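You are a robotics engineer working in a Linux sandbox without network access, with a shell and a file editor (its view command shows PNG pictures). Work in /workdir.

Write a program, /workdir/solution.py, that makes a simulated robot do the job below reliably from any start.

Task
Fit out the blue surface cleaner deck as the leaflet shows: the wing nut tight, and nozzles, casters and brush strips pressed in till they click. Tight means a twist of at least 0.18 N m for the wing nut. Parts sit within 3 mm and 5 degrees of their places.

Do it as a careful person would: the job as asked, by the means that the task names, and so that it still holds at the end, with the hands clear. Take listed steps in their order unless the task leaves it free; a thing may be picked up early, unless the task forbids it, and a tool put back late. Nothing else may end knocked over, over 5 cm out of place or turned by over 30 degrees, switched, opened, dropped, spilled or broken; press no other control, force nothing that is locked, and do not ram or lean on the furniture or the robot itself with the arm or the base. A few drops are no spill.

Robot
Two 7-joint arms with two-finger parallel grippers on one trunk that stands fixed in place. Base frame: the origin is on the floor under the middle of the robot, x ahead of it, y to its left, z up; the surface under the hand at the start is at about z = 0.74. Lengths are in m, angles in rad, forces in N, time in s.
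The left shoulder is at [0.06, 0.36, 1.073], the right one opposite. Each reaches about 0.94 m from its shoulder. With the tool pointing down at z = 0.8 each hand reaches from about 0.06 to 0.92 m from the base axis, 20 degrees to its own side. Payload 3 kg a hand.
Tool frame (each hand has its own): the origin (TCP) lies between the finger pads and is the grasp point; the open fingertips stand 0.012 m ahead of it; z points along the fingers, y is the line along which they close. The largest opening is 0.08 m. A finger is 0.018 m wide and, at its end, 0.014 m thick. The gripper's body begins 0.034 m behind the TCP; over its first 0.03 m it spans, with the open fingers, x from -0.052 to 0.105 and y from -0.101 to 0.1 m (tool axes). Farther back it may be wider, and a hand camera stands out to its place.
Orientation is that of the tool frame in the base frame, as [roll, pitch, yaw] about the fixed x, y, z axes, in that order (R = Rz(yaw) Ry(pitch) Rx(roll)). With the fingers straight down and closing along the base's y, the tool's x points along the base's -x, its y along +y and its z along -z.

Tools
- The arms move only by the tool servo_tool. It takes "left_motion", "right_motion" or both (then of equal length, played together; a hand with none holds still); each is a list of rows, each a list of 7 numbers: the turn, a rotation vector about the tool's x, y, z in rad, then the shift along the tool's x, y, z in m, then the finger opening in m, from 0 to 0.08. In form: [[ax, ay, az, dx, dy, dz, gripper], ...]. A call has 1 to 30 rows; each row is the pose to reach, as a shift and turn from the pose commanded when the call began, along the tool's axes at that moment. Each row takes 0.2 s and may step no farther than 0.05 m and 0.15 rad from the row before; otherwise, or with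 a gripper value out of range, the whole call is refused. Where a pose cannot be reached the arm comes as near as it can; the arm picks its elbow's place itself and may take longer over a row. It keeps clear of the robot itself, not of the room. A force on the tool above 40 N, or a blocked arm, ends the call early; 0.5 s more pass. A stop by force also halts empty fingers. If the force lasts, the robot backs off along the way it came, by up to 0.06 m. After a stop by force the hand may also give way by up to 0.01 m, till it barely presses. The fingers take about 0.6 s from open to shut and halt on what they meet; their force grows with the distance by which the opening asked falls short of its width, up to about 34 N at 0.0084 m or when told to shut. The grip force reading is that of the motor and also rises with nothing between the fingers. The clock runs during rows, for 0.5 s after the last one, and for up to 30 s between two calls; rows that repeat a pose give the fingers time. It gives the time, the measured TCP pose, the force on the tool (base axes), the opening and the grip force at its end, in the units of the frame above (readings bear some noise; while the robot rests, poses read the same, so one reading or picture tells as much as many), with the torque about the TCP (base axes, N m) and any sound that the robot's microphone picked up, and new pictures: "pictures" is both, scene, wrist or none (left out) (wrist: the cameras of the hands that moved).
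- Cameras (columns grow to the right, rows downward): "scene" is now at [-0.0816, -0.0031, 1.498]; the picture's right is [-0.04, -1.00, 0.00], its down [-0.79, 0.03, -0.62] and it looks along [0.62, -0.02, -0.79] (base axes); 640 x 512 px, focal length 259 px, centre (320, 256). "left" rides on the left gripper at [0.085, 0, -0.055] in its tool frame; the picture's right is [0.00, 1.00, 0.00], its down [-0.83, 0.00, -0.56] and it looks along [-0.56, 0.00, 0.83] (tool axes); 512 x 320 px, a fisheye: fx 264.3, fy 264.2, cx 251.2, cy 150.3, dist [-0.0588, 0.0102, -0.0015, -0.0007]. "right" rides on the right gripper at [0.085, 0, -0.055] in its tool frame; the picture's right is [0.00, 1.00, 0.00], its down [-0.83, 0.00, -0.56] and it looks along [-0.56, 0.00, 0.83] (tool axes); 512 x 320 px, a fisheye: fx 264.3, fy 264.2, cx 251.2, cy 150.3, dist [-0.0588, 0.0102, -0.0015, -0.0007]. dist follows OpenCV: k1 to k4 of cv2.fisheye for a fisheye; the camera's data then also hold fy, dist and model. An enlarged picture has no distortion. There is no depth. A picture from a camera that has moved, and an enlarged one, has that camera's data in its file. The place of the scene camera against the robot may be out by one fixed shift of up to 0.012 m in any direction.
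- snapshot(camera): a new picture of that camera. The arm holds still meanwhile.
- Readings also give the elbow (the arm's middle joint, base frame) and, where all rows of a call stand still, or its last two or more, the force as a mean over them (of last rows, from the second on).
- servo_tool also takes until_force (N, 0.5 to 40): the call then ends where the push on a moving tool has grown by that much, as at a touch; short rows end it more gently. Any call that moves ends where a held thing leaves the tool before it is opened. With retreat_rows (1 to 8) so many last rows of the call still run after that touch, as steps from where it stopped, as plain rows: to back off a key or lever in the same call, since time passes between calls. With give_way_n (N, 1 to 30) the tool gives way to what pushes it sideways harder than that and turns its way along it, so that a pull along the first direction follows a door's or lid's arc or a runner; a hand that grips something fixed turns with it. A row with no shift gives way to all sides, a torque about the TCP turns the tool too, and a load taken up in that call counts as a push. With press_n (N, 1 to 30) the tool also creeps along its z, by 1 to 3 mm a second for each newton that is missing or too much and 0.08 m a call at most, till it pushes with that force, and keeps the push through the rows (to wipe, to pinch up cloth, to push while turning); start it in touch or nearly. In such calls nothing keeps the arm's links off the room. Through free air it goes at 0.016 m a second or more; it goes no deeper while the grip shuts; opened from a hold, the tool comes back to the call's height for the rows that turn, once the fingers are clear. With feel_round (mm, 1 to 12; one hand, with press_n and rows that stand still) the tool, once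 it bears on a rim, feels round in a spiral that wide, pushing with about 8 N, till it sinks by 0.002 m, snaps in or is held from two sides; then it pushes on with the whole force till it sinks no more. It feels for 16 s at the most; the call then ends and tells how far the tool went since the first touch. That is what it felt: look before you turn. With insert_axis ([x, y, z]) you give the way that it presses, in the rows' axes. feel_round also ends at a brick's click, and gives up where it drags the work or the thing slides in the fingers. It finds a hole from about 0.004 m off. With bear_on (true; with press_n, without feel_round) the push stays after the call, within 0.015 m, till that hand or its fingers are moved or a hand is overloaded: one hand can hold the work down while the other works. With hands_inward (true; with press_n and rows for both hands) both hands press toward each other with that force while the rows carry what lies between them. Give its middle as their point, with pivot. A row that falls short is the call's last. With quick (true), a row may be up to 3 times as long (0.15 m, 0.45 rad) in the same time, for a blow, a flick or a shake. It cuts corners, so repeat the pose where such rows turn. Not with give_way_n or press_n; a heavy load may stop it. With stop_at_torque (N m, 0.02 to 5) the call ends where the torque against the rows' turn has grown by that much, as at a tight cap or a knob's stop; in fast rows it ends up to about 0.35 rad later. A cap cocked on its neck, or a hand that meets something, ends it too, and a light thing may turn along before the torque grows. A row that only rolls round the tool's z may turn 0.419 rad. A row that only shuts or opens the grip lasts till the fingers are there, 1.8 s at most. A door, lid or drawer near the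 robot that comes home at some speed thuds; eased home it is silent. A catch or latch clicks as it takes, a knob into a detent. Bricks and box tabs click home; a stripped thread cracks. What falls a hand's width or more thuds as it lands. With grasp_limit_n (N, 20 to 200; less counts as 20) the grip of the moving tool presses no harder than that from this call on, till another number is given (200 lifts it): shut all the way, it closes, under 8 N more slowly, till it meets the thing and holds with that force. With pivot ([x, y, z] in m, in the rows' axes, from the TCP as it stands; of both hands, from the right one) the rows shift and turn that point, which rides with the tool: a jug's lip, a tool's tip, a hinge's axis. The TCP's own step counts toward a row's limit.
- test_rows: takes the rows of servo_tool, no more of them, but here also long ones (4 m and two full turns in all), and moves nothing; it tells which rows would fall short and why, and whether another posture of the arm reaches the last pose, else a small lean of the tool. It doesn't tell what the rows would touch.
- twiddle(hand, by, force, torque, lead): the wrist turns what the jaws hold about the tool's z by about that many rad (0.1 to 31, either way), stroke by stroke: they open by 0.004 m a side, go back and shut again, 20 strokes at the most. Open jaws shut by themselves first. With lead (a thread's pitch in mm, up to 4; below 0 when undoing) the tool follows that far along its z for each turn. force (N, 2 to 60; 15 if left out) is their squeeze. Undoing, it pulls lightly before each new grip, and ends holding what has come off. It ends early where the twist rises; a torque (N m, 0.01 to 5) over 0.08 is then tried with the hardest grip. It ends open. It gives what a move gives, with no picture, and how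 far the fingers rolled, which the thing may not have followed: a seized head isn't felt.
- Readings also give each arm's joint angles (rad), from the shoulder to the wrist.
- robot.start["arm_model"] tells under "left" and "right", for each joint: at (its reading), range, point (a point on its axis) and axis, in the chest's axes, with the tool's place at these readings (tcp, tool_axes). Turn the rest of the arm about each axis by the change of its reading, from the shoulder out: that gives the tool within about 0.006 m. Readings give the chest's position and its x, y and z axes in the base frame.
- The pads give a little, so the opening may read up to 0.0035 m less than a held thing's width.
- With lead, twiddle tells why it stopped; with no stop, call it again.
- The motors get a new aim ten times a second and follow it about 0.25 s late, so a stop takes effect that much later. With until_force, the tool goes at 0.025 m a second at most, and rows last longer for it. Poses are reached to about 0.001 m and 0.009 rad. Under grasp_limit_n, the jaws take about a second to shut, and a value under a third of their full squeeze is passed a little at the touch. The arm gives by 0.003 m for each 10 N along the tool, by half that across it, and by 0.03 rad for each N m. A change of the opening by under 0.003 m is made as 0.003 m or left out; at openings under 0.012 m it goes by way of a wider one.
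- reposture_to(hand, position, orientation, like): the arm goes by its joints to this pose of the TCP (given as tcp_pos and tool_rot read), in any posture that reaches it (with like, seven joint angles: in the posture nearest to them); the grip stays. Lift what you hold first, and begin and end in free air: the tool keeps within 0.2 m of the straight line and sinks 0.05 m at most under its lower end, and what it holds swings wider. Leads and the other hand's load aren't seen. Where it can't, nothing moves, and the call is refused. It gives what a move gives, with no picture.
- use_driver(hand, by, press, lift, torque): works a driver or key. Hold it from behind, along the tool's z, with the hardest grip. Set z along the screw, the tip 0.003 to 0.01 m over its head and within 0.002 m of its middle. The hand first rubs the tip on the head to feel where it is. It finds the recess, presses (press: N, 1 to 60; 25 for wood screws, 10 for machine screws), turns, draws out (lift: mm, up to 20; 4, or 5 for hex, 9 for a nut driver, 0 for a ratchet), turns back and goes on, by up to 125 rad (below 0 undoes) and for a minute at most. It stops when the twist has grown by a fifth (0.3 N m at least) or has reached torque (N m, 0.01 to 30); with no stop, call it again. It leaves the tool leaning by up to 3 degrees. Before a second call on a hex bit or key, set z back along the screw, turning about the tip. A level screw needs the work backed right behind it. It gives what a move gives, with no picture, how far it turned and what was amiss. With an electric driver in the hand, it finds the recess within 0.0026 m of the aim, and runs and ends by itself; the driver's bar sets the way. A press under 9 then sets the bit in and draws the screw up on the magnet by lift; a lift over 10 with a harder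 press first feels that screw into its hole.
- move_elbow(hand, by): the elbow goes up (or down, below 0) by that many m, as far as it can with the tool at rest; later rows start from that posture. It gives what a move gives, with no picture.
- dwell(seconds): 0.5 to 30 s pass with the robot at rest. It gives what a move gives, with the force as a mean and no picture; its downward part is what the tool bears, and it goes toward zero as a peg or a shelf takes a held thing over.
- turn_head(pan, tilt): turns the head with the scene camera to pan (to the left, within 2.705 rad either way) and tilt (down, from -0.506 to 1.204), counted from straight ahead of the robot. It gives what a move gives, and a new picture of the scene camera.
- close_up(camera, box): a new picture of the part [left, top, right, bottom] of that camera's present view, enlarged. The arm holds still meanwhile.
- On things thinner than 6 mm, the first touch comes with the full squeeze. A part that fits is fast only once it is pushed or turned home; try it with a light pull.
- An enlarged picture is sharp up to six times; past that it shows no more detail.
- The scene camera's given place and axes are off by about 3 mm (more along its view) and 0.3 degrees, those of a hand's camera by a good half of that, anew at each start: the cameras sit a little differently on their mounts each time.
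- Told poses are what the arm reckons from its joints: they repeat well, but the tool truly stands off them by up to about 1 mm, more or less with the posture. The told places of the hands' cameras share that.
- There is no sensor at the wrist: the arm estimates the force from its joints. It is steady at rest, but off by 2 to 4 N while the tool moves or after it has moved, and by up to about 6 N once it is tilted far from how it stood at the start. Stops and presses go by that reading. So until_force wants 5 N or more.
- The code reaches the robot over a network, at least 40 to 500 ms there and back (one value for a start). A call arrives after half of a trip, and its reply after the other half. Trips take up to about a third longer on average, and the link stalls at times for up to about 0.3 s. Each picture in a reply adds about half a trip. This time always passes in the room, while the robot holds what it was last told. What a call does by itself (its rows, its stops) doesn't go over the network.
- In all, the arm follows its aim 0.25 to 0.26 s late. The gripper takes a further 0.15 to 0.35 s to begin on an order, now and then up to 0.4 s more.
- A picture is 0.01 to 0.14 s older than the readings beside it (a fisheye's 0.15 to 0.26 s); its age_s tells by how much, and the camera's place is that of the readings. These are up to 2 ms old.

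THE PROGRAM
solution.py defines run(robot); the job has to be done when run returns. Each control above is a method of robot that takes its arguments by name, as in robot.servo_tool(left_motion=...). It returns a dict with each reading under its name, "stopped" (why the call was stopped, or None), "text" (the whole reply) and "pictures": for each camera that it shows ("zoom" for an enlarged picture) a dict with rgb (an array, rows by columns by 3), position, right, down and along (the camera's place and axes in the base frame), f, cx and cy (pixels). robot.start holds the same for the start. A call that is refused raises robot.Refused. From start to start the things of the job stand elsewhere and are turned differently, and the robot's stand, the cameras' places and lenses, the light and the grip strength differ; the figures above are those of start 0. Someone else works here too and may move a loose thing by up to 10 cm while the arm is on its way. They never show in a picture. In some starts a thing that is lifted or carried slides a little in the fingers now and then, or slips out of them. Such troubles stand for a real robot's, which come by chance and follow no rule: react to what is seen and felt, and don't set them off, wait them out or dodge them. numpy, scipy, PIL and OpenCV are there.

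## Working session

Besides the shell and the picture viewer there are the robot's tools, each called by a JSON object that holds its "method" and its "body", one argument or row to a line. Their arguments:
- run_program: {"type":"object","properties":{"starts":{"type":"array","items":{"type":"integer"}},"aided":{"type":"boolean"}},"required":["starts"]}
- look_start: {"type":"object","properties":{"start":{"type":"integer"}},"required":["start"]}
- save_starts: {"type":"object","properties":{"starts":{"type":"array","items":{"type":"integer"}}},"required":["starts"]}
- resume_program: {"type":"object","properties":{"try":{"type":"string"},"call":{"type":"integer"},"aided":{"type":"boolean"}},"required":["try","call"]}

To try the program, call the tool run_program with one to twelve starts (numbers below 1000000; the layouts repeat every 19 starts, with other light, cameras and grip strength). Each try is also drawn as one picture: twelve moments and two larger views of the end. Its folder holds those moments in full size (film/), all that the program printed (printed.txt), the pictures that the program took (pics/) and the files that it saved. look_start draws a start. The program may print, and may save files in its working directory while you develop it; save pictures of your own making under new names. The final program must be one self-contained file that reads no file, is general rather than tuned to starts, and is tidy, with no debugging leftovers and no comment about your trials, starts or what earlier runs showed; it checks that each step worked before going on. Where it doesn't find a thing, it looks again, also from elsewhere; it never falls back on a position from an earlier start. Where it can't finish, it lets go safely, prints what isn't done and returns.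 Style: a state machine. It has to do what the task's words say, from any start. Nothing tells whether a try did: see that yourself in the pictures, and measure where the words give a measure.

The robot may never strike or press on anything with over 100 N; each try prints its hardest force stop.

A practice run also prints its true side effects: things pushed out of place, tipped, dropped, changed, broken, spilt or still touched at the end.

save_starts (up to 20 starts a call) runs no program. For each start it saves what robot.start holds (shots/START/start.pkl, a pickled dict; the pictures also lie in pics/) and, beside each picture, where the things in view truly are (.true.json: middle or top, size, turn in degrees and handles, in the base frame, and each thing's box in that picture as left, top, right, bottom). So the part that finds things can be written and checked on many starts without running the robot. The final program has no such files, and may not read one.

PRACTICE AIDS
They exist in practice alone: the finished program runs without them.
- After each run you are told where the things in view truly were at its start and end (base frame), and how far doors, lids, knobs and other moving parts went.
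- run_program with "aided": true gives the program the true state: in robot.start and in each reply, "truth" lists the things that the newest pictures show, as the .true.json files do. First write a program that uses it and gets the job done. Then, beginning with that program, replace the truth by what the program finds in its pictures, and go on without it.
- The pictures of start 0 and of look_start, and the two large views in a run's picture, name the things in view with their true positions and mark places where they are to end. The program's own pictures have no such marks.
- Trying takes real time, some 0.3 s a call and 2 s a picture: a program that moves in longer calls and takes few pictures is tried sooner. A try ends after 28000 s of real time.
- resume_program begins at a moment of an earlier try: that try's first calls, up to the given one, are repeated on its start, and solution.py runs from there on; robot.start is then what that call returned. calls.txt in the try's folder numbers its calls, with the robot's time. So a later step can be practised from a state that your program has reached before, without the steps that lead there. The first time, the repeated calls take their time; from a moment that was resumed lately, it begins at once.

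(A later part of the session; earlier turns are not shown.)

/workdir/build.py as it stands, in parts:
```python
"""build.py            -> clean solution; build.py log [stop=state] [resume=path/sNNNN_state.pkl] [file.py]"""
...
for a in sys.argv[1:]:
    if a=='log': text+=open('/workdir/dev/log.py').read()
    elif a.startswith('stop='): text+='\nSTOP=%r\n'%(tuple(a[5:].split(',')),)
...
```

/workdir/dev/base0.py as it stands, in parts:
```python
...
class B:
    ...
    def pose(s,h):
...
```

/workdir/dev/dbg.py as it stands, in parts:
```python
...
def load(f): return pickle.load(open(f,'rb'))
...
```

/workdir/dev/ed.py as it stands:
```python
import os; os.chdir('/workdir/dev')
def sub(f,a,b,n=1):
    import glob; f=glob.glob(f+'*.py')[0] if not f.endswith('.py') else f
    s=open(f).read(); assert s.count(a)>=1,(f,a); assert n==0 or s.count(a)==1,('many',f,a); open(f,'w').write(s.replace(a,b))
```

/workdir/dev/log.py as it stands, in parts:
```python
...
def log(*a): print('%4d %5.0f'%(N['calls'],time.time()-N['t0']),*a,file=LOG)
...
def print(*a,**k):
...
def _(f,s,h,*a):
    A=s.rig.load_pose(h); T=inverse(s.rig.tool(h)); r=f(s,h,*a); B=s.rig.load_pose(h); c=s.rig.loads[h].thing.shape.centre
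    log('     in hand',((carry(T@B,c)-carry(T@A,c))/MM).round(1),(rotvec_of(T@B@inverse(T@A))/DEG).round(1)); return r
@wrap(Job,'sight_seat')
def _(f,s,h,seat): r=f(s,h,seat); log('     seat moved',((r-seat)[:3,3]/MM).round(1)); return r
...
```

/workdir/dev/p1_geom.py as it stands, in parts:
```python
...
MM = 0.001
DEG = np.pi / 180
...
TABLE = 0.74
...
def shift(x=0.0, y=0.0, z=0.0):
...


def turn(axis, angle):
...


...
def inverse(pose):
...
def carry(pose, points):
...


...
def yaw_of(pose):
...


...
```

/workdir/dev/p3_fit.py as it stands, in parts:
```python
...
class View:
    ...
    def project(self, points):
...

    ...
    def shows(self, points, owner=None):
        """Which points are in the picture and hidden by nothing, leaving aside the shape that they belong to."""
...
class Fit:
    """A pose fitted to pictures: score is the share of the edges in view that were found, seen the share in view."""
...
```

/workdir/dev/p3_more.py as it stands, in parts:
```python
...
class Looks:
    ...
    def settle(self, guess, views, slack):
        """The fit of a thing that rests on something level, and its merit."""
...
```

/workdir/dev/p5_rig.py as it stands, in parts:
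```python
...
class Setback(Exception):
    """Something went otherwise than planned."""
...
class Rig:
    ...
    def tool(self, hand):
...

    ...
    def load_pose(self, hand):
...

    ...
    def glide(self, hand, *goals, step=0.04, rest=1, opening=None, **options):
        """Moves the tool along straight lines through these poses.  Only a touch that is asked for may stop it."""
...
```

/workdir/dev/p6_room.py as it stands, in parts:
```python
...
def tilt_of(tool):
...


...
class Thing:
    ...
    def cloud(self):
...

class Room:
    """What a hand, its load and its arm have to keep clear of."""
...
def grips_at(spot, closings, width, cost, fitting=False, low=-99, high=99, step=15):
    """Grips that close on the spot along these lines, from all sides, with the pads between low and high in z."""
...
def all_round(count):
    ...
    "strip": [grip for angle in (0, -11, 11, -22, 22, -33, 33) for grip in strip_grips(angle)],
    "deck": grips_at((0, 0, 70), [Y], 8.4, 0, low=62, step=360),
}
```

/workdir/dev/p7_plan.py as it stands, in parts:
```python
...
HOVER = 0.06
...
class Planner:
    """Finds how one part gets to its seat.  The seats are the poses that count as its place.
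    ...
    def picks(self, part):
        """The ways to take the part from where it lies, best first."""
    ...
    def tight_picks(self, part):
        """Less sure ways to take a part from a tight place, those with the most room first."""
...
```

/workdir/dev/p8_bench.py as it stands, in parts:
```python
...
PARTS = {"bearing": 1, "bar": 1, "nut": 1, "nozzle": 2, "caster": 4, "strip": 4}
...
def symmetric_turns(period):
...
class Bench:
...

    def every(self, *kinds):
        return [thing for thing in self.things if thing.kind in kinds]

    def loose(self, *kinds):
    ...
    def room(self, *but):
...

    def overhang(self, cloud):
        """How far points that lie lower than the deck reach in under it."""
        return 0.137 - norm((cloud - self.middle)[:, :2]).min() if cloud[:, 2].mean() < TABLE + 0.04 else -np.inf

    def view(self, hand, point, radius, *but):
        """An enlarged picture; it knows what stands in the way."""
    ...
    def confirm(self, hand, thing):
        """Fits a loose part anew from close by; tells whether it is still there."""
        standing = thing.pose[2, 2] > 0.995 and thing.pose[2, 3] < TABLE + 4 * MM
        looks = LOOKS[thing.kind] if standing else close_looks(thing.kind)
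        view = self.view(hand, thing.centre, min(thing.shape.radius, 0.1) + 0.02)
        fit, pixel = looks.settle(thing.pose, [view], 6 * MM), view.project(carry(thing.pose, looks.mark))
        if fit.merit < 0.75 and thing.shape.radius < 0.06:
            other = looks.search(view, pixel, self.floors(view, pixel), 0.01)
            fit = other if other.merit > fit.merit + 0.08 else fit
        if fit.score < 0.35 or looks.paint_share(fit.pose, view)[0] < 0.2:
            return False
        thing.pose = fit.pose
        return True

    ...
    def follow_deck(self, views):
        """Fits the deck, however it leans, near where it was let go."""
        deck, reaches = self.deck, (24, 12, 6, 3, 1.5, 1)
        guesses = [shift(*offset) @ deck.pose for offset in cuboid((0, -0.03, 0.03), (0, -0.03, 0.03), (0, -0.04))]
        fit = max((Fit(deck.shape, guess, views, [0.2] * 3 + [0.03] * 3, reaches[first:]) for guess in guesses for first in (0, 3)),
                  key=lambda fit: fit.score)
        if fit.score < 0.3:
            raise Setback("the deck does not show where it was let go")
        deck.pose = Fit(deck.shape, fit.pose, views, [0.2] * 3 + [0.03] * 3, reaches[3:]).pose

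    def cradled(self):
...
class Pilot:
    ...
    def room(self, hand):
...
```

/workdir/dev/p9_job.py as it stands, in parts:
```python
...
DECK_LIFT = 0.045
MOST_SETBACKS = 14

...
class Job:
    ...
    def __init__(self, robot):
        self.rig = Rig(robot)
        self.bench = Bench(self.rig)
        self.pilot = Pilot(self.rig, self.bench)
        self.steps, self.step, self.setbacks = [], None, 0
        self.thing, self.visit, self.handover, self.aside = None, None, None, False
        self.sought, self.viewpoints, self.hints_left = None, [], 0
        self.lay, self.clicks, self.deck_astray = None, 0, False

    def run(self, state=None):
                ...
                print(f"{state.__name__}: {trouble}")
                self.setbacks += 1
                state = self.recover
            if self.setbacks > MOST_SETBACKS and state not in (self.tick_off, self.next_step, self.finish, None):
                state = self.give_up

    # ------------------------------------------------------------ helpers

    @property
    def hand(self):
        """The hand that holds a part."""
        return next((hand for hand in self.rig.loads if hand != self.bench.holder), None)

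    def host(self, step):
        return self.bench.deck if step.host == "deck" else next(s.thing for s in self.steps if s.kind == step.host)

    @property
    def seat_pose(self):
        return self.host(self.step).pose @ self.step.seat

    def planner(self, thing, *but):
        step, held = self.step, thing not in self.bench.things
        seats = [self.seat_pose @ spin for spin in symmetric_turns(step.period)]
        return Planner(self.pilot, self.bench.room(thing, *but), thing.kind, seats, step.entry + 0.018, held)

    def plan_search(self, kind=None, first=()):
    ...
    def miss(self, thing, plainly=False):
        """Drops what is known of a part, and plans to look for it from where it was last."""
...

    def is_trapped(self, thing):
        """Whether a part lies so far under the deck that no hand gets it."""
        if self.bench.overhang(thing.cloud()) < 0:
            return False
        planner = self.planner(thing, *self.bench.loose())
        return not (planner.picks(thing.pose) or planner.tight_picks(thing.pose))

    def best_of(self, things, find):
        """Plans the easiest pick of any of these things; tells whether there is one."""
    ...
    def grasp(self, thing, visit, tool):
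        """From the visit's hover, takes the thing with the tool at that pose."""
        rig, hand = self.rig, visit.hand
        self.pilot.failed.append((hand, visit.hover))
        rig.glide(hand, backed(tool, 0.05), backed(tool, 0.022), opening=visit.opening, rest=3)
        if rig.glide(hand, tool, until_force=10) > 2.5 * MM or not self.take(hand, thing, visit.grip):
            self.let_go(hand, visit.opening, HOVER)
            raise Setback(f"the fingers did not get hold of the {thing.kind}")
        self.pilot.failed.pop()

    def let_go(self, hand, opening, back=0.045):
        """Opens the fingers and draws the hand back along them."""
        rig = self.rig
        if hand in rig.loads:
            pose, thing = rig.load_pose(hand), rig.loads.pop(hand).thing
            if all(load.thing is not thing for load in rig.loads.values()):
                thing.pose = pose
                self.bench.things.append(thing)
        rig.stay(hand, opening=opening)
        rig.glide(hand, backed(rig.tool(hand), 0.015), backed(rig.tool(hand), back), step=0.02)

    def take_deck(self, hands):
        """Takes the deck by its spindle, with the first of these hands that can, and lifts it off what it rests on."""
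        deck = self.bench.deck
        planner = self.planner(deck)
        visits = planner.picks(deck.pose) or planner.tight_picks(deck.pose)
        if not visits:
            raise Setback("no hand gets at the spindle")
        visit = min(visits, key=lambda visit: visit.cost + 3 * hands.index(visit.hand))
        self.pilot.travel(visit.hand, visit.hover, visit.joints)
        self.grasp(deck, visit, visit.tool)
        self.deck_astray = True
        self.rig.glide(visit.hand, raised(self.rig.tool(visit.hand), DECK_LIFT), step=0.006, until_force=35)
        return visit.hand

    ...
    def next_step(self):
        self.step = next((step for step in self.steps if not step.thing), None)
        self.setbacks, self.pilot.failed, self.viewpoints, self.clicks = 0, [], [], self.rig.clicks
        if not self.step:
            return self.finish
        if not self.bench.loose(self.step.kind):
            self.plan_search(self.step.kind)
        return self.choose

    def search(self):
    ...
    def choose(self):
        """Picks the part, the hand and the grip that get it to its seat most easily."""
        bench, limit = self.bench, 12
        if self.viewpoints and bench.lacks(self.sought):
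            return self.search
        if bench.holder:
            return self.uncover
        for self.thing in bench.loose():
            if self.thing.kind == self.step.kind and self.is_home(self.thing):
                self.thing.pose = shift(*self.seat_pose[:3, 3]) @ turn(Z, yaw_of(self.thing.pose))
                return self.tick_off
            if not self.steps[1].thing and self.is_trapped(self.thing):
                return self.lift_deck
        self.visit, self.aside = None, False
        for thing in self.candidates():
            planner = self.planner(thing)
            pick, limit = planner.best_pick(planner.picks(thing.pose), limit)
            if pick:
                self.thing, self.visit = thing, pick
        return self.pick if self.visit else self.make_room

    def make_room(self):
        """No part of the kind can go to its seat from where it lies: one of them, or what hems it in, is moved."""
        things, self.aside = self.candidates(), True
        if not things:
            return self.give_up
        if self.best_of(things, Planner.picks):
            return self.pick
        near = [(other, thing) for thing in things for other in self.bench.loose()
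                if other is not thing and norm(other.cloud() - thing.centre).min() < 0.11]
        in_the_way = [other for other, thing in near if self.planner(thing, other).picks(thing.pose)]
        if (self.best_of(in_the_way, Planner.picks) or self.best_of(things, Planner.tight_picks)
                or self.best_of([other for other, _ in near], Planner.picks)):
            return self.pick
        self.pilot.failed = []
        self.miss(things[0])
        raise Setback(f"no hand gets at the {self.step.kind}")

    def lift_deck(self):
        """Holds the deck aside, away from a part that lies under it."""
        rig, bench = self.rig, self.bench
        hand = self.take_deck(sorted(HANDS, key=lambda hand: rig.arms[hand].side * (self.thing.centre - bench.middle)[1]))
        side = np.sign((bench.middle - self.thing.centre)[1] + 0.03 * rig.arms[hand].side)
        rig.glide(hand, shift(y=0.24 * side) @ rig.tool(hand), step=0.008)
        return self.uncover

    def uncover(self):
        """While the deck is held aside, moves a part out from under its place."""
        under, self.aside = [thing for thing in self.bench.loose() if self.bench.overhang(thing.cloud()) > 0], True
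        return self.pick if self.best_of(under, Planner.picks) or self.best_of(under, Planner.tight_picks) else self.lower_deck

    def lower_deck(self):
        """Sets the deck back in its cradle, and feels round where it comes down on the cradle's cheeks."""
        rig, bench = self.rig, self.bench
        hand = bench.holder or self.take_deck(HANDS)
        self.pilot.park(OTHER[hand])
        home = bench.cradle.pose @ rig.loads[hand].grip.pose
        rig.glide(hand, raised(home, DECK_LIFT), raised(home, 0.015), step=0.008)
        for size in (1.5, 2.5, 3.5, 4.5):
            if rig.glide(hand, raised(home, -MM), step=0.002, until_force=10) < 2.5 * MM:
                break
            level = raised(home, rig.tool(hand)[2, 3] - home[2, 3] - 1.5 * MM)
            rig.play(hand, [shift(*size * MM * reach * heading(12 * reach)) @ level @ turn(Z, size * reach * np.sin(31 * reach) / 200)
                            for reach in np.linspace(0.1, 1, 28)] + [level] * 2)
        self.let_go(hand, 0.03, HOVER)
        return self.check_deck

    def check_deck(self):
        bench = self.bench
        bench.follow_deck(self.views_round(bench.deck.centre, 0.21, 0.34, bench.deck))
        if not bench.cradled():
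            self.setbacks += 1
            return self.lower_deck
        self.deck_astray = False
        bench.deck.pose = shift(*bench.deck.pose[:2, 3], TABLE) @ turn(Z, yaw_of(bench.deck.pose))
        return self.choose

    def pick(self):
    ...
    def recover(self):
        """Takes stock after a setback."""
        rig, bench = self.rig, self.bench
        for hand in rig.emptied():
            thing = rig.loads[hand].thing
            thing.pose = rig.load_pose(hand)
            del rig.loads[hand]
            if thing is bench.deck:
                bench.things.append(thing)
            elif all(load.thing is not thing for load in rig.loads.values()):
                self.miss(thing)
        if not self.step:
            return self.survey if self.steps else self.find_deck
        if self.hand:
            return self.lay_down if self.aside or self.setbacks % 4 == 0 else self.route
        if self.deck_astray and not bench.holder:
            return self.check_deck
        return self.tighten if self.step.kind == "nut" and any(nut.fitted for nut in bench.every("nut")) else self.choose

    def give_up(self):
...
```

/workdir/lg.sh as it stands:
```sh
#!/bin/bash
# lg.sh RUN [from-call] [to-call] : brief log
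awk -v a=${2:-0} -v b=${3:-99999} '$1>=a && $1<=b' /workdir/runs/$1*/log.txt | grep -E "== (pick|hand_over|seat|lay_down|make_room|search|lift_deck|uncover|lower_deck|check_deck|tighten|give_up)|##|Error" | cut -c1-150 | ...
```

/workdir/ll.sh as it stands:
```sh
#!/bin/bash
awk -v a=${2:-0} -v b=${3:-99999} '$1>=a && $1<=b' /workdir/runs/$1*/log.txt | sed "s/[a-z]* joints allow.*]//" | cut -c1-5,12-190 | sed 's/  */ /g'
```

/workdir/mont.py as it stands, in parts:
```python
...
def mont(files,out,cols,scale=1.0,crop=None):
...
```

```bash
cd /workdir/dev; cp -r /workdir/dev /tmp/dev_bak_043; cat > /tmp/e1.py <<'EOF'
from ed import *
sub('p6', '''    "deck": grips_at((0, 0, 70), [Y], 8.4, 0, low=62, step=360),
''', '''    "deck": (grips_at((0, 0, 70), [Y], 8.4, 0, low=62, step=360)
             + grips_at((0, 0, 83), all_round(2), 6, 20, low=78.2, step=360)),
''')
sub('p8', '''    def every(self, *kinds):''', '''    @property
    def assembly(self):
        return [self.deck] + [thing for thing in self.things if thing.fitted]

    def every(self, *kinds):''')
sub('p8', '''    def overhang(self, cloud):''', '''    def bare_room(self):
        """The room with no loose parts in it, and with the deck in its cradle."""
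        home = self.cradle.pose @ inverse(self.deck.pose)
        return Room(TABLE, [thing.cloud() for thing in self.things if thing.kind not in ("deck", *PARTS)]
                    + [carry(home, thing.cloud()) for thing in self.assembly])

    def move_deck(self, pose):
        change = pose @ inverse(self.deck.pose)
        for thing in self.assembly:
            thing.pose = change @ thing.pose

    def overhang(self, cloud):''')
sub('p8', '''        deck.pose = Fit(deck.shape, fit.pose, views, [0.2] * 3 + [0.03] * 3, reaches[3:]).pose
''', '''        self.move_deck(Fit(deck.shape, fit.pose, views, [0.2] * 3 + [0.03] * 3, reaches[3:]).pose)
''')
sub('p8', '''        """Fits a loose part anew from close by; tells whether it is still there."""''',
 '''        """Fits a loose part anew from close by, unless the deck hides it; tells whether it may still be there."""''')
sub('p8', '''        fit, pixel = looks.settle(thing.pose, [view], 6 * MM), view.project(carry(thing.pose, looks.mark))
''', '''        if view.shows(thing.cloud()[::7], thing.shape).mean() < 0.25:
            return True
        fit, pixel = looks.settle(thing.pose, [view], 6 * MM), view.project(carry(thing.pose, looks.mark))
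''')
sub('p9', '''        self.lay, self.clicks, self.deck_astray = None, 0, False
''', '''        self.lay, self.clicks, self.deck_astray, self.lifts_left = None, 0, False, MOST_LIFTS
''')
sub('p9', '''MOST_SETBACKS = 14''', '''MOST_SETBACKS, MOST_LIFTS = 14, 4''')
sub('p9', '''    def planner(self, thing, *but):
        step, held = self.step, thing not in self.bench.things
        seats = [self.seat_pose @ spin for spin in symmetric_turns(step.period)]
        return Planner(self.pilot, self.bench.room(thing, *but), thing.kind, seats, step.entry + 0.018, held)
''', '''    def planner(self, thing, room=None):
        step, held = self.step, thing not in self.bench.things
        seats = [self.seat_pose @ spin for spin in symmetric_turns(step.period)]
        return Planner(self.pilot, room or self.bench.room(thing), thing.kind, seats, step.entry + 0.018, held)
''')
sub('p9', '''    def is_trapped(self, thing):
        """Whether a part lies so far under the deck that no hand gets it."""
        if self.bench.overhang(thing.cloud()) < 0:
            return False
        planner = self.planner(thing, *self.bench.loose())
        return not (planner.picks(thing.pose) or planner.tight_picks(thing.pose))
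''', '''    def is_trapped(self, thing, wholly):
        """Whether the deck in its cradle leaves no easy way to a part, or if wholly, no way at all."""
        if self.bench.overhang(thing.cloud()) < -0.04 or not (self.lifts_left or self.bench.holder):
            return False
        planner = self.planner(thing, self.bench.bare_room())
        return not (planner.picks(thing.pose) or wholly and planner.tight_picks(thing.pose))
''')
sub('p9', '''            self.let_go(hand, visit.opening, HOVER)
            raise Setback(f"the fingers did not get hold of the {thing.kind}")
''', '''            self.let_go(hand, visit.opening, HOVER)
            if thing.kind in PARTS:
                self.miss(thing, plainly=True)
            raise Setback(f"the fingers did not get hold of the {thing.kind}")
''')
sub('p9', '''        """Takes the deck by its spindle, with the first of these hands that can, and lifts it off what it rests on."""
        deck = self.bench.deck
        planner = self.planner(deck)
        visits = planner.picks(deck.pose) or planner.tight_picks(deck.pose)
        if not visits:
''', '''        """Takes the deck by the spindle or the nut on it, with the first of these hands that can, and lifts it."""
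        deck = self.bench.deck
        handle = next((thing for thing in self.bench.assembly if thing.kind == "nut"), deck)
        planner = self.planner(handle)
        visits = [visit for visit in planner.picks(handle.pose) or planner.tight_picks(handle.pose)
                  if tilt_of(inverse(deck.pose) @ visit.tool) < 14 * DEG and visit.grip.width < 0.02]
        if not visits:
''')
sub('p9', '''            if not self.steps[1].thing and self.is_trapped(self.thing):
                return self.lift_deck
''', '''            if self.is_trapped(self.thing, wholly=True):
                return self.lift_deck
''')
sub('p9', '''        if bench.holder:
            return self.uncover
        for self.thing in bench.loose():
''', '''        if bench.holder:
            return self.uncover
        for self.thing in bench.assembly:
            if self.thing.kind == self.step.kind == "nut":
                return self.tighten
        for self.thing in bench.loose():
''')
sub('p9', '''        return self.tighten if self.step.kind == "nut" and any(nut.fitted for nut in bench.every("nut")) else self.choose
''', '''        return self.choose
''')
sub('p9', '''        in_the_way = [other for other, thing in near if self.planner(thing, other).picks(thing.pose)]
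        if (self.best_of(in_the_way, Planner.picks) or self.best_of(things, Planner.tight_picks)
                or self.best_of([other for other, _ in near], Planner.picks)):
            return self.pick
''', '''        in_the_way = [other for other, thing in near if self.planner(thing, self.bench.room(thing, other)).picks(thing.pose)]
        if self.best_of(in_the_way, Planner.picks):
            return self.pick
        for self.thing in things if self.setbacks > 2 else ():
            if self.is_trapped(self.thing, wholly=False):
                return self.lift_deck
        if self.best_of(things, Planner.tight_picks) or self.best_of([other for other, _ in near], Planner.picks):
            return self.pick
''')
sub('p9', '''        side = np.sign((bench.middle - self.thing.centre)[1] + 0.03 * rig.arms[hand].side)
        rig.glide(hand, shift(y=0.24 * side) @ rig.tool(hand), step=0.008)
        return self.uncover
''', '''        self.lifts_left -= 1
        side = np.sign((bench.middle - self.thing.centre)[1] + 0.03 * rig.arms[hand].side)
        rig.glide(hand, shift(y=0.24 * side) @ rig.tool(hand), step=0.008)
        return self.uncover
''')
sub('p9', '''        under, self.aside = [thing for thing in self.bench.loose() if self.bench.overhang(thing.cloud()) > 0], True
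''', '''        self.bench.move_deck(self.rig.load_pose(self.bench.holder))
        under, self.aside = [thing for thing in self.bench.loose() if self.is_trapped(thing, wholly=False)], True
''')
sub('p9', '''        self.let_go(hand, 0.03, HOVER)
        return self.check_deck

    def check_deck(self):
''', '''        bench.move_deck(rig.load_pose(hand))
        self.let_go(hand, 0.03, HOVER)
        return self.check_deck

    def check_deck(self):
        """Looks whether the deck sits in its cradle.  A nut that it was held by has to be tried again."""
''')
sub('p9', '''        self.deck_astray = False
        bench.deck.pose = shift(*bench.deck.pose[:2, 3], TABLE) @ turn(Z, yaw_of(bench.deck.pose))
        return self.choose
''', '''        self.deck_astray, self.steps[2].thing = False, None
        bench.move_deck(shift(*bench.deck.pose[:2, 3], TABLE) @ turn(Z, yaw_of(bench.deck.pose)))
        return self.next_step
''')
sub('p9', '''            thing = rig.loads[hand].thing
            thing.pose = rig.load_pose(hand)
            del rig.loads[hand]
            if thing is bench.deck:
                bench.things.append(thing)
            elif all(load.thing is not thing for load in rig.loads.values()):
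                self.miss(thing)
''', '''            pose, thing = rig.load_pose(hand), rig.loads.pop(hand).thing
            if thing is bench.deck:
                bench.move_deck(pose)
                bench.things.append(thing)
            elif all(load.thing is not thing for load in rig.loads.values()):
                thing.pose = pose
                self.miss(thing)
''')
EOF
python /tmp/e1.py 2>&1 || (cp /tmp/e1.py ./e1.py; python e1.py; rm e1.py); grep -n "def shows" -A16 p1_geom.py p3_fit.py; sed -i "s/    return r\n//" log.py; python - <<'EOF'
import re
s=open('/workdir/dev/log.py').read()
s=s.replace("    return r\ndef revive","    if isinstance(r,Job) and not hasattr(r,'lifts_left'): r.lifts_left=4\n    return r\ndef revive")
open('/workdir/dev/log.py','w').write(s)
EOF
```

```text
Traceback (most recent call last):
  File "/tmp/e1.py", line 1, in <module>
    from ed import *
ModuleNotFoundError: No module named 'ed'
p3_fit.py:39:    def shows(self, points, owner=None):
p3_fit.py-40-        """Which points are in the picture and hidden by nothing, leaving aside the shape that they belong to."""
p3_fit.py-41-        pixels = self.project(points)
p3_fit.py-42-        shown = np.all((pixels >= 2) & (pixels <= self.size - 3), axis=-1)
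p3_fit.py-43-        for shape, pose in self.screens:
p3_fit.py-44-            if shape is not owner:
p3_fit.py-45-                back = inverse(pose)
p3_fit.py-46-                shown[shown] = ~shape.hidden(carry(back, points[shown]), carry(back, self.eye))
p3_fit.py-47-        return shown
p3_fit.py-48-
p3_fit.py-49-    def scale(self, point):
p3_fit.py-50-        """Pixels to the metre at that point."""
p3_fit.py-51-        return self.f / max(norm(point - self.eye), 0.02)
p3_fit.py-52-
p3_fit.py-53-    @functools.cached_property
p3_fit.py-54-    def masks(self):
p3_fit.py-55-        """For each colour, where the picture has it.  Colours are judged against the grey of the bench."""
```

```bash
cd /workdir; python build.py log stop=tighten resume=runs/043_start16/s0149_choose.pkl; ls runs/043_start3/*choose*.pkl | xargs -n1 basename | tr '\n' ' '; ./lg.sh 043_start3 | grep -E "fitted" | tr '\n' ';'
```

```text
s0045_choose.pkl s0067_choose.pkl s0089_choose.pkl s0164_choose.pkl s0171_choose.pkl s0187_choose.pkl s0226_choose.pkl s0245_choose.pkl s0251_choose.pkl s0292_choose.pkl s0337_choose.pkl s0383_choose.pkl s0425_choose.pkl s0441_choose.pkl s0448_choose.pkl s0490_choose.pkl s0516_choose.pkl s0543_choose.pkl s0569_choose.pkl s0584_choose.pkl s0588_choose.pkl  67 128 ## bearing fitted; 89 157 ## bar fitted; 164 283 ## nut fitted; 226 414 ## nozzle fitted; 292 498 ## nozzle fitted; 337 562 ## caster fitted; 383 628 ## caster fitted; 425 682 ## caster fitted; 490 776 ## caster fitted; 516 832 ## strip fitted; 543 876 ## strip fitted; 569 917 ## strip fitted; 608 1027 ## strip fitted; 608 1027 ## all parts are fitted;
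```

{"method": "resume_program", "body": {
  "try": "043_start16",
  "call": 149
}}

```text
start 16: the program ran to its end; ended at 692 s after 124 calls; force stops 1, the hardest at 40 N; side effects: none; picture: runs/044_start16/film.png
truly, at the start (base frame, m): spray bar middle [0.63, -0.445, 0.749], turned 0.0 degrees; wing nut middle [0.486, -0.279, 0.747], turned -97.0 degrees; cleaner nozzle middle [0.56, -0.503, 0.75], turned -42.0 degrees; cleaner nozzle middle [0.884, -0.272, 0.75], turned -25.0 degrees; stem caster middle [0.521, -0.349, 0.776], turned -32.0 degrees; stem caster middle [0.712, -0.507, 0.753], turned -62.0 degrees; stem caster middle [0.691, -0.236, 0.753], turned 49.0 degrees; stem caster middle [0.454, -0.425, 0.753], turned -63.0 degrees; brush strip middle [0.652, 0.131, 0.758], turned 3.0 degrees; brush strip middle [0.61, 0.188, 0.758], turned 0.0 degrees; brush strip middle [0.586, 0.264, 0.758], turned 13.0 degrees; brush strip middle [0.56, 0.388, 0.758], turned -169.0 degrees; parts block middle [0.624, -0.347, 0.751], turned -88.0 degrees; cleaner deck middle [0.615, -0.07, 0.79], turned -90.0 degrees; new piston middle [0.58, 0.465, 0.772], turned -90.0 degrees; piston collar middle [0.58, 0.465, 0.747], turned -90.0 degrees
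truly, at the end (base frame, m): spray bar middle [0.63, -0.445, 0.749], turned 0.0 degrees; wing nut middle [0.486, -0.279, 0.747], turned -97.0 degrees; cleaner nozzle middle [0.56, -0.503, 0.75], turned -42.0 degrees; cleaner nozzle middle [0.884, -0.272, 0.75], turned -25.0 degrees; stem caster middle [0.521, -0.349, 0.776], turned -32.0 degrees; stem caster middle [0.712, -0.507, 0.753], turned -62.0 degrees; stem caster middle [0.691, -0.236, 0.753], turned 49.0 degrees; stem caster middle [0.454, -0.425, 0.753], turned -63.0 degrees; brush strip middle [0.652, 0.131, 0.758], turned 3.0 degrees; brush strip middle [0.61, 0.188, 0.758], turned 0.0 degrees; brush strip middle [0.586, 0.264, 0.758], turned 13.0 degrees; brush strip middle [0.56, 0.388, 0.758], turned -169.0 degrees; pressure knob middle [0.64, 0.63, 0.825], turned -90.0 degrees; ceramic plunger middle [0.301, -0.99, 0.76], turned -180.0 degrees; ceramic plunger middle [0.243, -0.99, 0.76], turned -180.0 degrees
lift_deck: the fingers did not get hold of the deck
lift_deck: the fingers did not get hold of the deck
lift_deck: the fingers did not get hold of the deck
lift_deck: the fingers did not get hold of the deck
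lift_deck: the fingers did not get hold of the deck
lift_deck: the fingers did not get hold of the deck
lift_deck: the fingers did not get hold of the deck
lift_deck: the fingers did not get hold of the deck
lift_deck: the fingers did not get hold of the deck
lift_deck: the fingers did not get hold of the deck
lift_deck: the fingers did not get hold of the deck
lift_deck: the fingers did not get hold of the deck
lift_deck: the fingers did not get hold of the deck
not done: bearing, bar, nut, nozzle, nozzle, caster, caster, caster, caster, strip, strip, strip, strip
```

```bash
cd /workdir; ./ll.sh 044_start16 149 185 | cut -c1-190; ./ll.sh 043_start16 130 149 | cut -c1-170
```

```text
 149 == choose
 149 == lift_deck
 150 repos r dt 18.3 [0.2994, -0.6801, 1.0801] F [-0.3, 0.2, 1.0] Tz 0.06 w 0.0799 j7 -0.929 
 151 servo r dt 1.2 [0.3001, -0.6798, 1.0801] F [-1.2, 0.0, 0.0] Tz 0.05 w 0.0799 j7 -0.922 
 152 repos l dt 4.1 [0.6146, -0.0695, 0.9803] F [0.7, 1.5, 0.7] Tz 0.05 w 0.0799 j7 -0.785 
 153 servo l dt 1.6 [0.6144, -0.0701, 0.874] F [1.0, 0.7, 0.6] Tz 0.06 w 0.0799 j7 -0.763 
 154 servo l dt 2.5 [0.6146, -0.0701, 0.8361] F [0.0, 1.3, 0.8] Tz 0.15 w 0.0247 j7 -0.752 
 155 servo l {'until_force': 10} dt 1.9 [0.6134, -0.0704, 0.8141] F [0.2, 1.2, 2.3] Tz 0.11 w 0.0247 j7 -0.731 
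 156 servo l dt 1.3 [0.6135, -0.0704, 0.8143] F [0.2, 1.3, 2.4] Tz 0.1 w 0.0 j7 -0.731 
 157 servo l dt 1.4 [0.6135, -0.0704, 0.8143] F [0.2, 1.2, 2.4] Tz 0.1 w 0.0239 j7 -0.731 
 158 servo l dt 1.7 [0.6142, -0.0701, 0.8742] F [0.0, 0.9, -1.1] Tz 0.07 w 0.0239 j7 -0.749 
 158 ## lift_deck: the fingers did not get hold of the deck
 158 == recover
 158 == choose
 158 == lift_deck
 159 servo l dt 13.2 [0.4406, 0.0645, 0.9808] F [0.4, 0.6, 1.3] Tz -0.01 w 0.0239 j7 -0.935 
 160 repos l dt 2.8 [0.5461, 0.0344, 0.9237] F [0.3, 0.8, -0.1] Tz 0.14 w 0.0239 j7 0.461 
 161 repos l dt 2.8 [0.614, -0.0707, 0.9799] F [0.4, 1.5, 0.5] Tz -0.01 w 0.0239 j7 1.827 
 162 servo l dt 1.5 [0.6146, -0.0702, 0.8742] F [1.1, 0.9, 1.1] Tz 0.03 w 0.0239 j7 1.773 
 163 servo l dt 1.8 [0.6137, -0.0695, 0.836] F [0.3, 0.0, 1.2] Tz -0.01 w 0.0239 j7 1.772 
 164 servo l {'until_force': 10} dt 1.8 [0.6143, -0.07, 0.8143] F [0.6, 0.8, 1.8] Tz 0.22 w 0.0239 j7 1.761 
 165 servo l dt 1.3 [0.6145, -0.0698, 0.8146] F [1.0, 0.5, 1.5] Tz 0.2 w 0.0 j7 1.766 
 166 servo l dt 1.3 [0.6145, -0.0698, 0.8147] F [1.0, 0.5, 1.6] Tz 0.2 w 0.0239 j7 1.766 
 167 servo l dt 1.8 [0.6148, -0.0702, 0.8741] F [0.3, 0.9, -0.5] Tz 0.08 w 0.0239 j7 1.782 
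 167 ## lift_deck: the fingers did not get hold of the deck
 167 == recover
 167 == choose
 167 == lift_deck
 168 servo l dt 12.2 [0.6149, -0.0704, 0.9809] F [0.8, 1.7, 0.0] Tz 0.06 w 0.0239 j7 1.833 
 169 repos l dt 3.0 [0.6052, 0.4637, 1.0058] F [0.6, 0.3, -0.2] Tz -0.04 w 0.0239 j7 0.449 
 170 repos l dt 2.8 [0.2996, 0.68, 1.0805] F [1.9, 1.3, -0.4] Tz 0.26 w 0.0239 j7 -0.927 
 171 servo l dt 1.2 [0.3004, 0.6799, 1.0793] F [1.8, 1.3, 0.1] Tz 0.23 w 0.0239 j7 -0.92 
 172 repos r dt 3.6 [0.6146, -0.0691, 0.9802] F [0.3, 0.0, 0.1] Tz 0.14 w 0.0799 j7 -1.091 
 173 servo r dt 1.6 [0.6139, -0.0712, 0.8739] F [-0.5, 0.1, 1.1] Tz 0.1 w 0.0799 j7 -1.1 
 174 servo r dt 1.7 [0.6152, -0.0695, 0.8361] F [-1.3, 0.4, 0.3] Tz 0.19 w 0.0247 j7 -1.086 
 175 servo r {'until_force': 10} dt 1.8 [0.614, -0.0698, 0.8143] F [-0.3, 0.2, 0.2] Tz 0.18 w 0.0247 j7 -1.1 
 176 servo r dt 1.5 [0.614, -0.0699, 0.8143] F [-0.4, 0.1, 0.2] Tz 0.19 w 0.0 j7 -1.1 
 177 servo r dt 1.6 [0.614, -0.0699, 0.8143] F [-0.4, 0.0, 0.2] Tz 0.19 w 0.0239 j7 -1.1 
 178 servo r dt 1.7 [0.6139, -0.0703, 0.8752] F [-0.7, 0.2, 0.6] Tz 0.18 w 0.0239 j7 -1.112 
 178 ## lift_deck: the fingers did not get hold of the deck
 178 == recover
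 178 == choose
 178 == lift_deck
 179 servo r dt 12.3 [0.614, -0.0708, 0.9794] F [-0.6, 0.5, 0.0] Tz 0.25 w 0.0239 j7 -1.103 
 180 repos r dt 3.0 [0.6111, -0.0748, 0.9581] F [-1.1, 0.4, 1.4] Tz 0.23 w 0.0239 j7 0.367 
 181 repos r dt 2.8 [0.6144, -0.0695, 0.9804] F [-0.6, 0.3, -0.2] Tz 0.09 w 0.0239 j7 1.798 
 182 servo r dt 1.5 [0.6144, -0.071, 0.8739] F [-1.4, -0.3, 0.3] Tz 0.21 w 0.0239 j7 1.709 
 183 servo r dt 1.8 [0.6145, -0.0706, 0.8362] F [-0.7, 0.1, 0.8] Tz 0.13 w 0.0239 j7 1.681 
 184 servo r {'until_force': 10} dt 1.8 [0.614, -0.0698, 0.814] F [-0.1, -0.5, 0.6] Tz 0.21 w 0.0239 j7 1.667 
 185 servo r dt 1.4 [0.614, -0.0698, 0.8141] F [-0.2, -0.4, 0.6] Tz 0.21 w 0.0 j7 1.667 
 130 repos r dt 2.3 [0.3006, -0.6796, 1.0806] F [-1.3, 0.0, 1.3] Tz 0.13 w 0.0797 j7 -0.922 
 131 servo r dt 1.2 [0.2999, -0.6798, 1.0792] F [0.5, 0.0, 0.5] Tz 0.13 w 0.0797 j7 -0.92 
 132 servo l dt 6.7 [0.6144, -0.0691, 0.8578] F [0.0, 1.8, -14.7] Tz 0.05 w 0.0083 j7 -0.817 
 133 servo l dt 1.8 [0.6142, -0.0693, 0.8291] F [0.5, 0.6, -13.5] Tz 0.07 w 0.0083 j7 -0.803 
 134 servo l {'until_force': 10} dt 2.7 [0.6144, -0.0693, 0.8139] F [-0.8, 0.5, -10.2] Tz 0.12 w 0.0083 j7 -0.796 
 135 servo l dt 1.4 [0.615, -0.0693, 0.8133] F [0.2, 0.8, 1.9] Tz 0.07 w 0.0302 j7 -0.799 
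 136 servo l dt 1.7 [0.6142, -0.0695, 0.8733] F [-0.8, 1.7, 0.1] Tz 0.01 w 0.0302 j7 -0.81 
 136 == check_deck
 137 servo l dt 2.2 [0.6141, -0.0695, 0.9801] F [0.8, 0.5, 0.0] Tz 0.01 w 0.0302 j7 -0.829 
 138 repos l dt 1.4 [0.6137, -0.0181, 1.0706] F [0.7, -0.1, 0.0] Tz 0.07 w 0.0302 j7 -0.869 
 139 servo l dt 1.1 [0.6136, -0.0182, 1.0689] F [0.6, 0.5, 1.2] Tz 0.15 w 0.0302 j7 -0.869 
 140 servo l dt 1.4 [0.6134, -0.0182, 1.0681] F [1.2, 1.0, 1.9] Tz 0.23 w 0.0796 j7 -0.866 
 140 aim [ 0. -0. 0.07] left
 141 view 141 
 142 servo l dt 3.9 [0.5626, -0.0691, 1.0706] F [1.5, 0.5, -1.1] Tz 0.11 w 0.0796 j7 0.606 
 142 aim [ 0. -0. 0.07] left
 143 view 143 
 144 repos l dt 3.4 [0.5996, 0.4223, 1.1087] F [-0.3, 0.4, -0.4] Tz 0.06 w 0.0796 j7 -0.175 
 145 repos l dt 2.4 [0.2999, 0.68, 1.0797] F [2.0, 0.8, 1.3] Tz 0.09 w 0.0796 j7 -0.922 
 146 servo l dt 1.1 [0.3001, 0.68, 1.0797] F [1.9, 0.8, 1.2] Tz 0.09 w 0.0796 j7 -0.922 
 147 repos r dt 4.3 [0.6143, -0.1206, 1.0656] F [-1.1, -0.6, -0.2] Tz 0.13 w 0.0797 j7 -0.995 
 148 servo r dt 1.1 [0.6132, -0.1206, 1.0656] F [-0.8, -0.2, -0.3] Tz 0.1 w 0.0797 j7 -0.986 
 148 aim [ 0. -0. 0.07] right
 149 view 149 deck 0.58/0.58/1.00 [ 0.616 -0.07 0.807]
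 149 == choose
 149 == make_room
 149 - bearing [ 0.777 -0.014 0.745]
 149 ## make_room: no hand gets at the bearing
 149 == recover
 149 == choose
 149 == search
```

View /workdir/runs/044_start16/film.png

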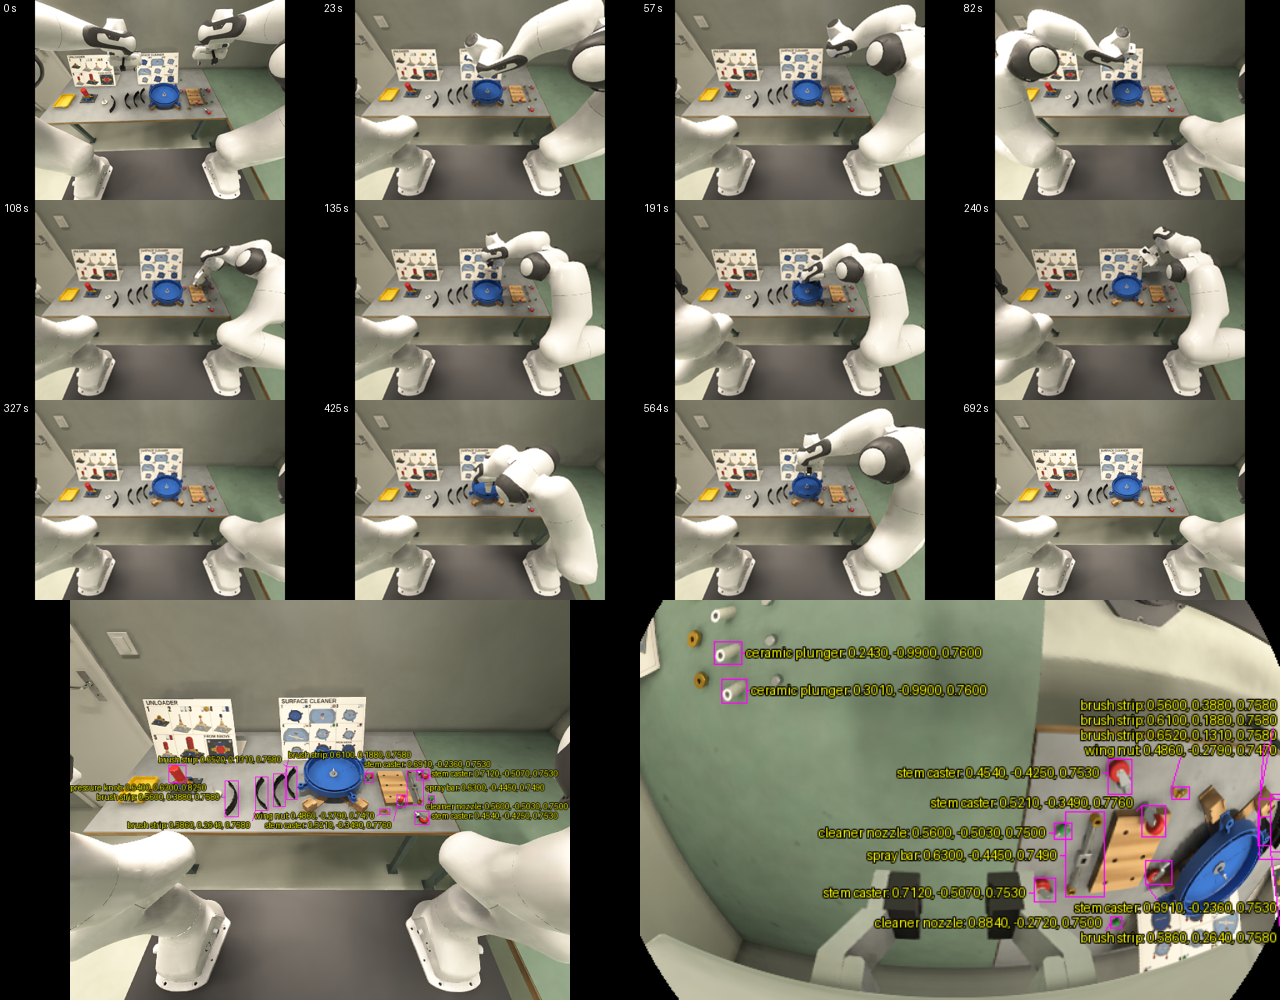

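```bash
cd /workdir; ls runs/044_start16/film runs/043_start16/film | tr '\n' ' '; sed -n '86,100p;128,152p' runs/044_start16/calls.txt | tr '\n' ';'; echo; sed -n '86,100p;128,152p' runs/043_start16/calls.txt | tr '\n' ';'; python - <<'EOF'
import cv2,glob
from mont import mont
F=sorted(glob.glob('/workdir/runs/044_start16/film/*'))
print(F[:14])
ims=[cv2.resize(cv2.imread(f)[130:330,270:470],(480,480),interpolation=cv2.INTER_CUBIC) for f in F[3:11]]
mont(ims,'/workdir/v/a.png',4,.75)
EOF
```

```text
runs/043_start16/film: 00_0s.png 01_38s.png 02_65s.png 03_102s.png 04_157s.png 05_223s.png 06_296s.png 07_523s.png 08_788s.png 09_1065s.png 10_1201s.png 11_1358s.png  runs/044_start16/film: 00_0s.png 01_23s.png 02_57s.png 03_82s.png 04_108s.png 05_135s.png 06_191s.png 07_240s.png 08_327s.png 09_425s.png 10_564s.png 11_692s.png 86 142.0 s close_up;87 143.7 s close_up;88 160.2 s servo_tool;89 163.3 s reposture_to;90 164.4 s servo_tool;91 165.2 s reposture_to;92 166.7 s servo_tool;93 168.4 s servo_tool;94 170.2 s servo_tool;95 171.6 s servo_tool;96 174.3 s servo_tool;97 181.0 s servo_tool;98 182.2 s servo_tool;99 187.4 s reposture_to;100 189.3 s servo_tool;128 267.2 s servo_tool;129 269.6 s reposture_to;130 271.9 s reposture_to;131 273.1 s servo_tool;132 279.8 s servo_tool;133 281.6 s servo_tool;134 284.3 s servo_tool;135 285.6 s servo_tool;136 287.4 s servo_tool;137 289.5 s servo_tool;138 293.0 s reposture_to;139 294.1 s servo_tool;140 295.7 s servo_tool;141 295.9 s close_up;142 299.7 s servo_tool;143 299.9 s close_up;144 303.6 s reposture_to;145 306.0 s reposture_to;146 307.9 s servo_tool;147 311.6 s reposture_to;148 312.7 s servo_tool;149 312.9 s close_up;150 326.7 s reposture_to;151 327.9 s servo_tool;152 332.0 s reposture_to;
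86 139.3 s close_up;87 140.9 s close_up;88 157.5 s servo_tool;89 160.5 s reposture_to;90 161.7 s servo_tool;91 166.1 s reposture_to;92 167.7 s servo_tool;93 170.2 s servo_tool;94 172.0 s servo_tool;95 173.5 s servo_tool;96 176.2 s servo_tool;97 183.0 s servo_tool;98 184.1 s servo_tool;99 189.3 s reposture_to;100 191.4 s servo_tool;128 265.9 s servo_tool;129 268.3 s reposture_to;130 270.6 s reposture_to;131 271.8 s servo_tool;132 278.5 s servo_tool;133 280.3 s servo_tool;134 283.0 s servo_tool;135 284.4 s servo_tool;136 286.1 s servo_tool;137 288.3 s servo_tool;138 289.7 s reposture_to;139 290.8 s servo_tool;140 292.2 s servo_tool;141 292.4 s close_up;142 296.1 s servo_tool;143 296.4 s close_up;144 299.5 s reposture_to;145 301.9 s reposture_to;146 303.0 s servo_tool;147 307.3 s reposture_to;148 308.4 s servo_tool;149 308.6 s close_up;150 328.7 s reposture_to;151 329.9 s servo_tool;152 333.4 s reposture_to;['/workdir/runs/044_start16/film/00_0s.png', '/workdir/runs/044_start16/film/01_23s.png', '/workdir/runs/044_start16/film/02_57s.png', '/workdir/runs/044_start16/film/03_82s.png', '/workdir/runs/044_start16/film/04_108s.png', '/workdir/runs/044_start16/film/05_135s.png', '/workdir/runs/044_start16/film/06_191s.png', '/workdir/runs/044_start16/film/07_240s.png', '/workdir/runs/044_start16/film/08_327s.png', '/workdir/runs/044_start16/film/09_425s.png', '/workdir/runs/044_start16/film/10_564s.png', '/workdir/runs/044_start16/film/11_692s.png']
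```

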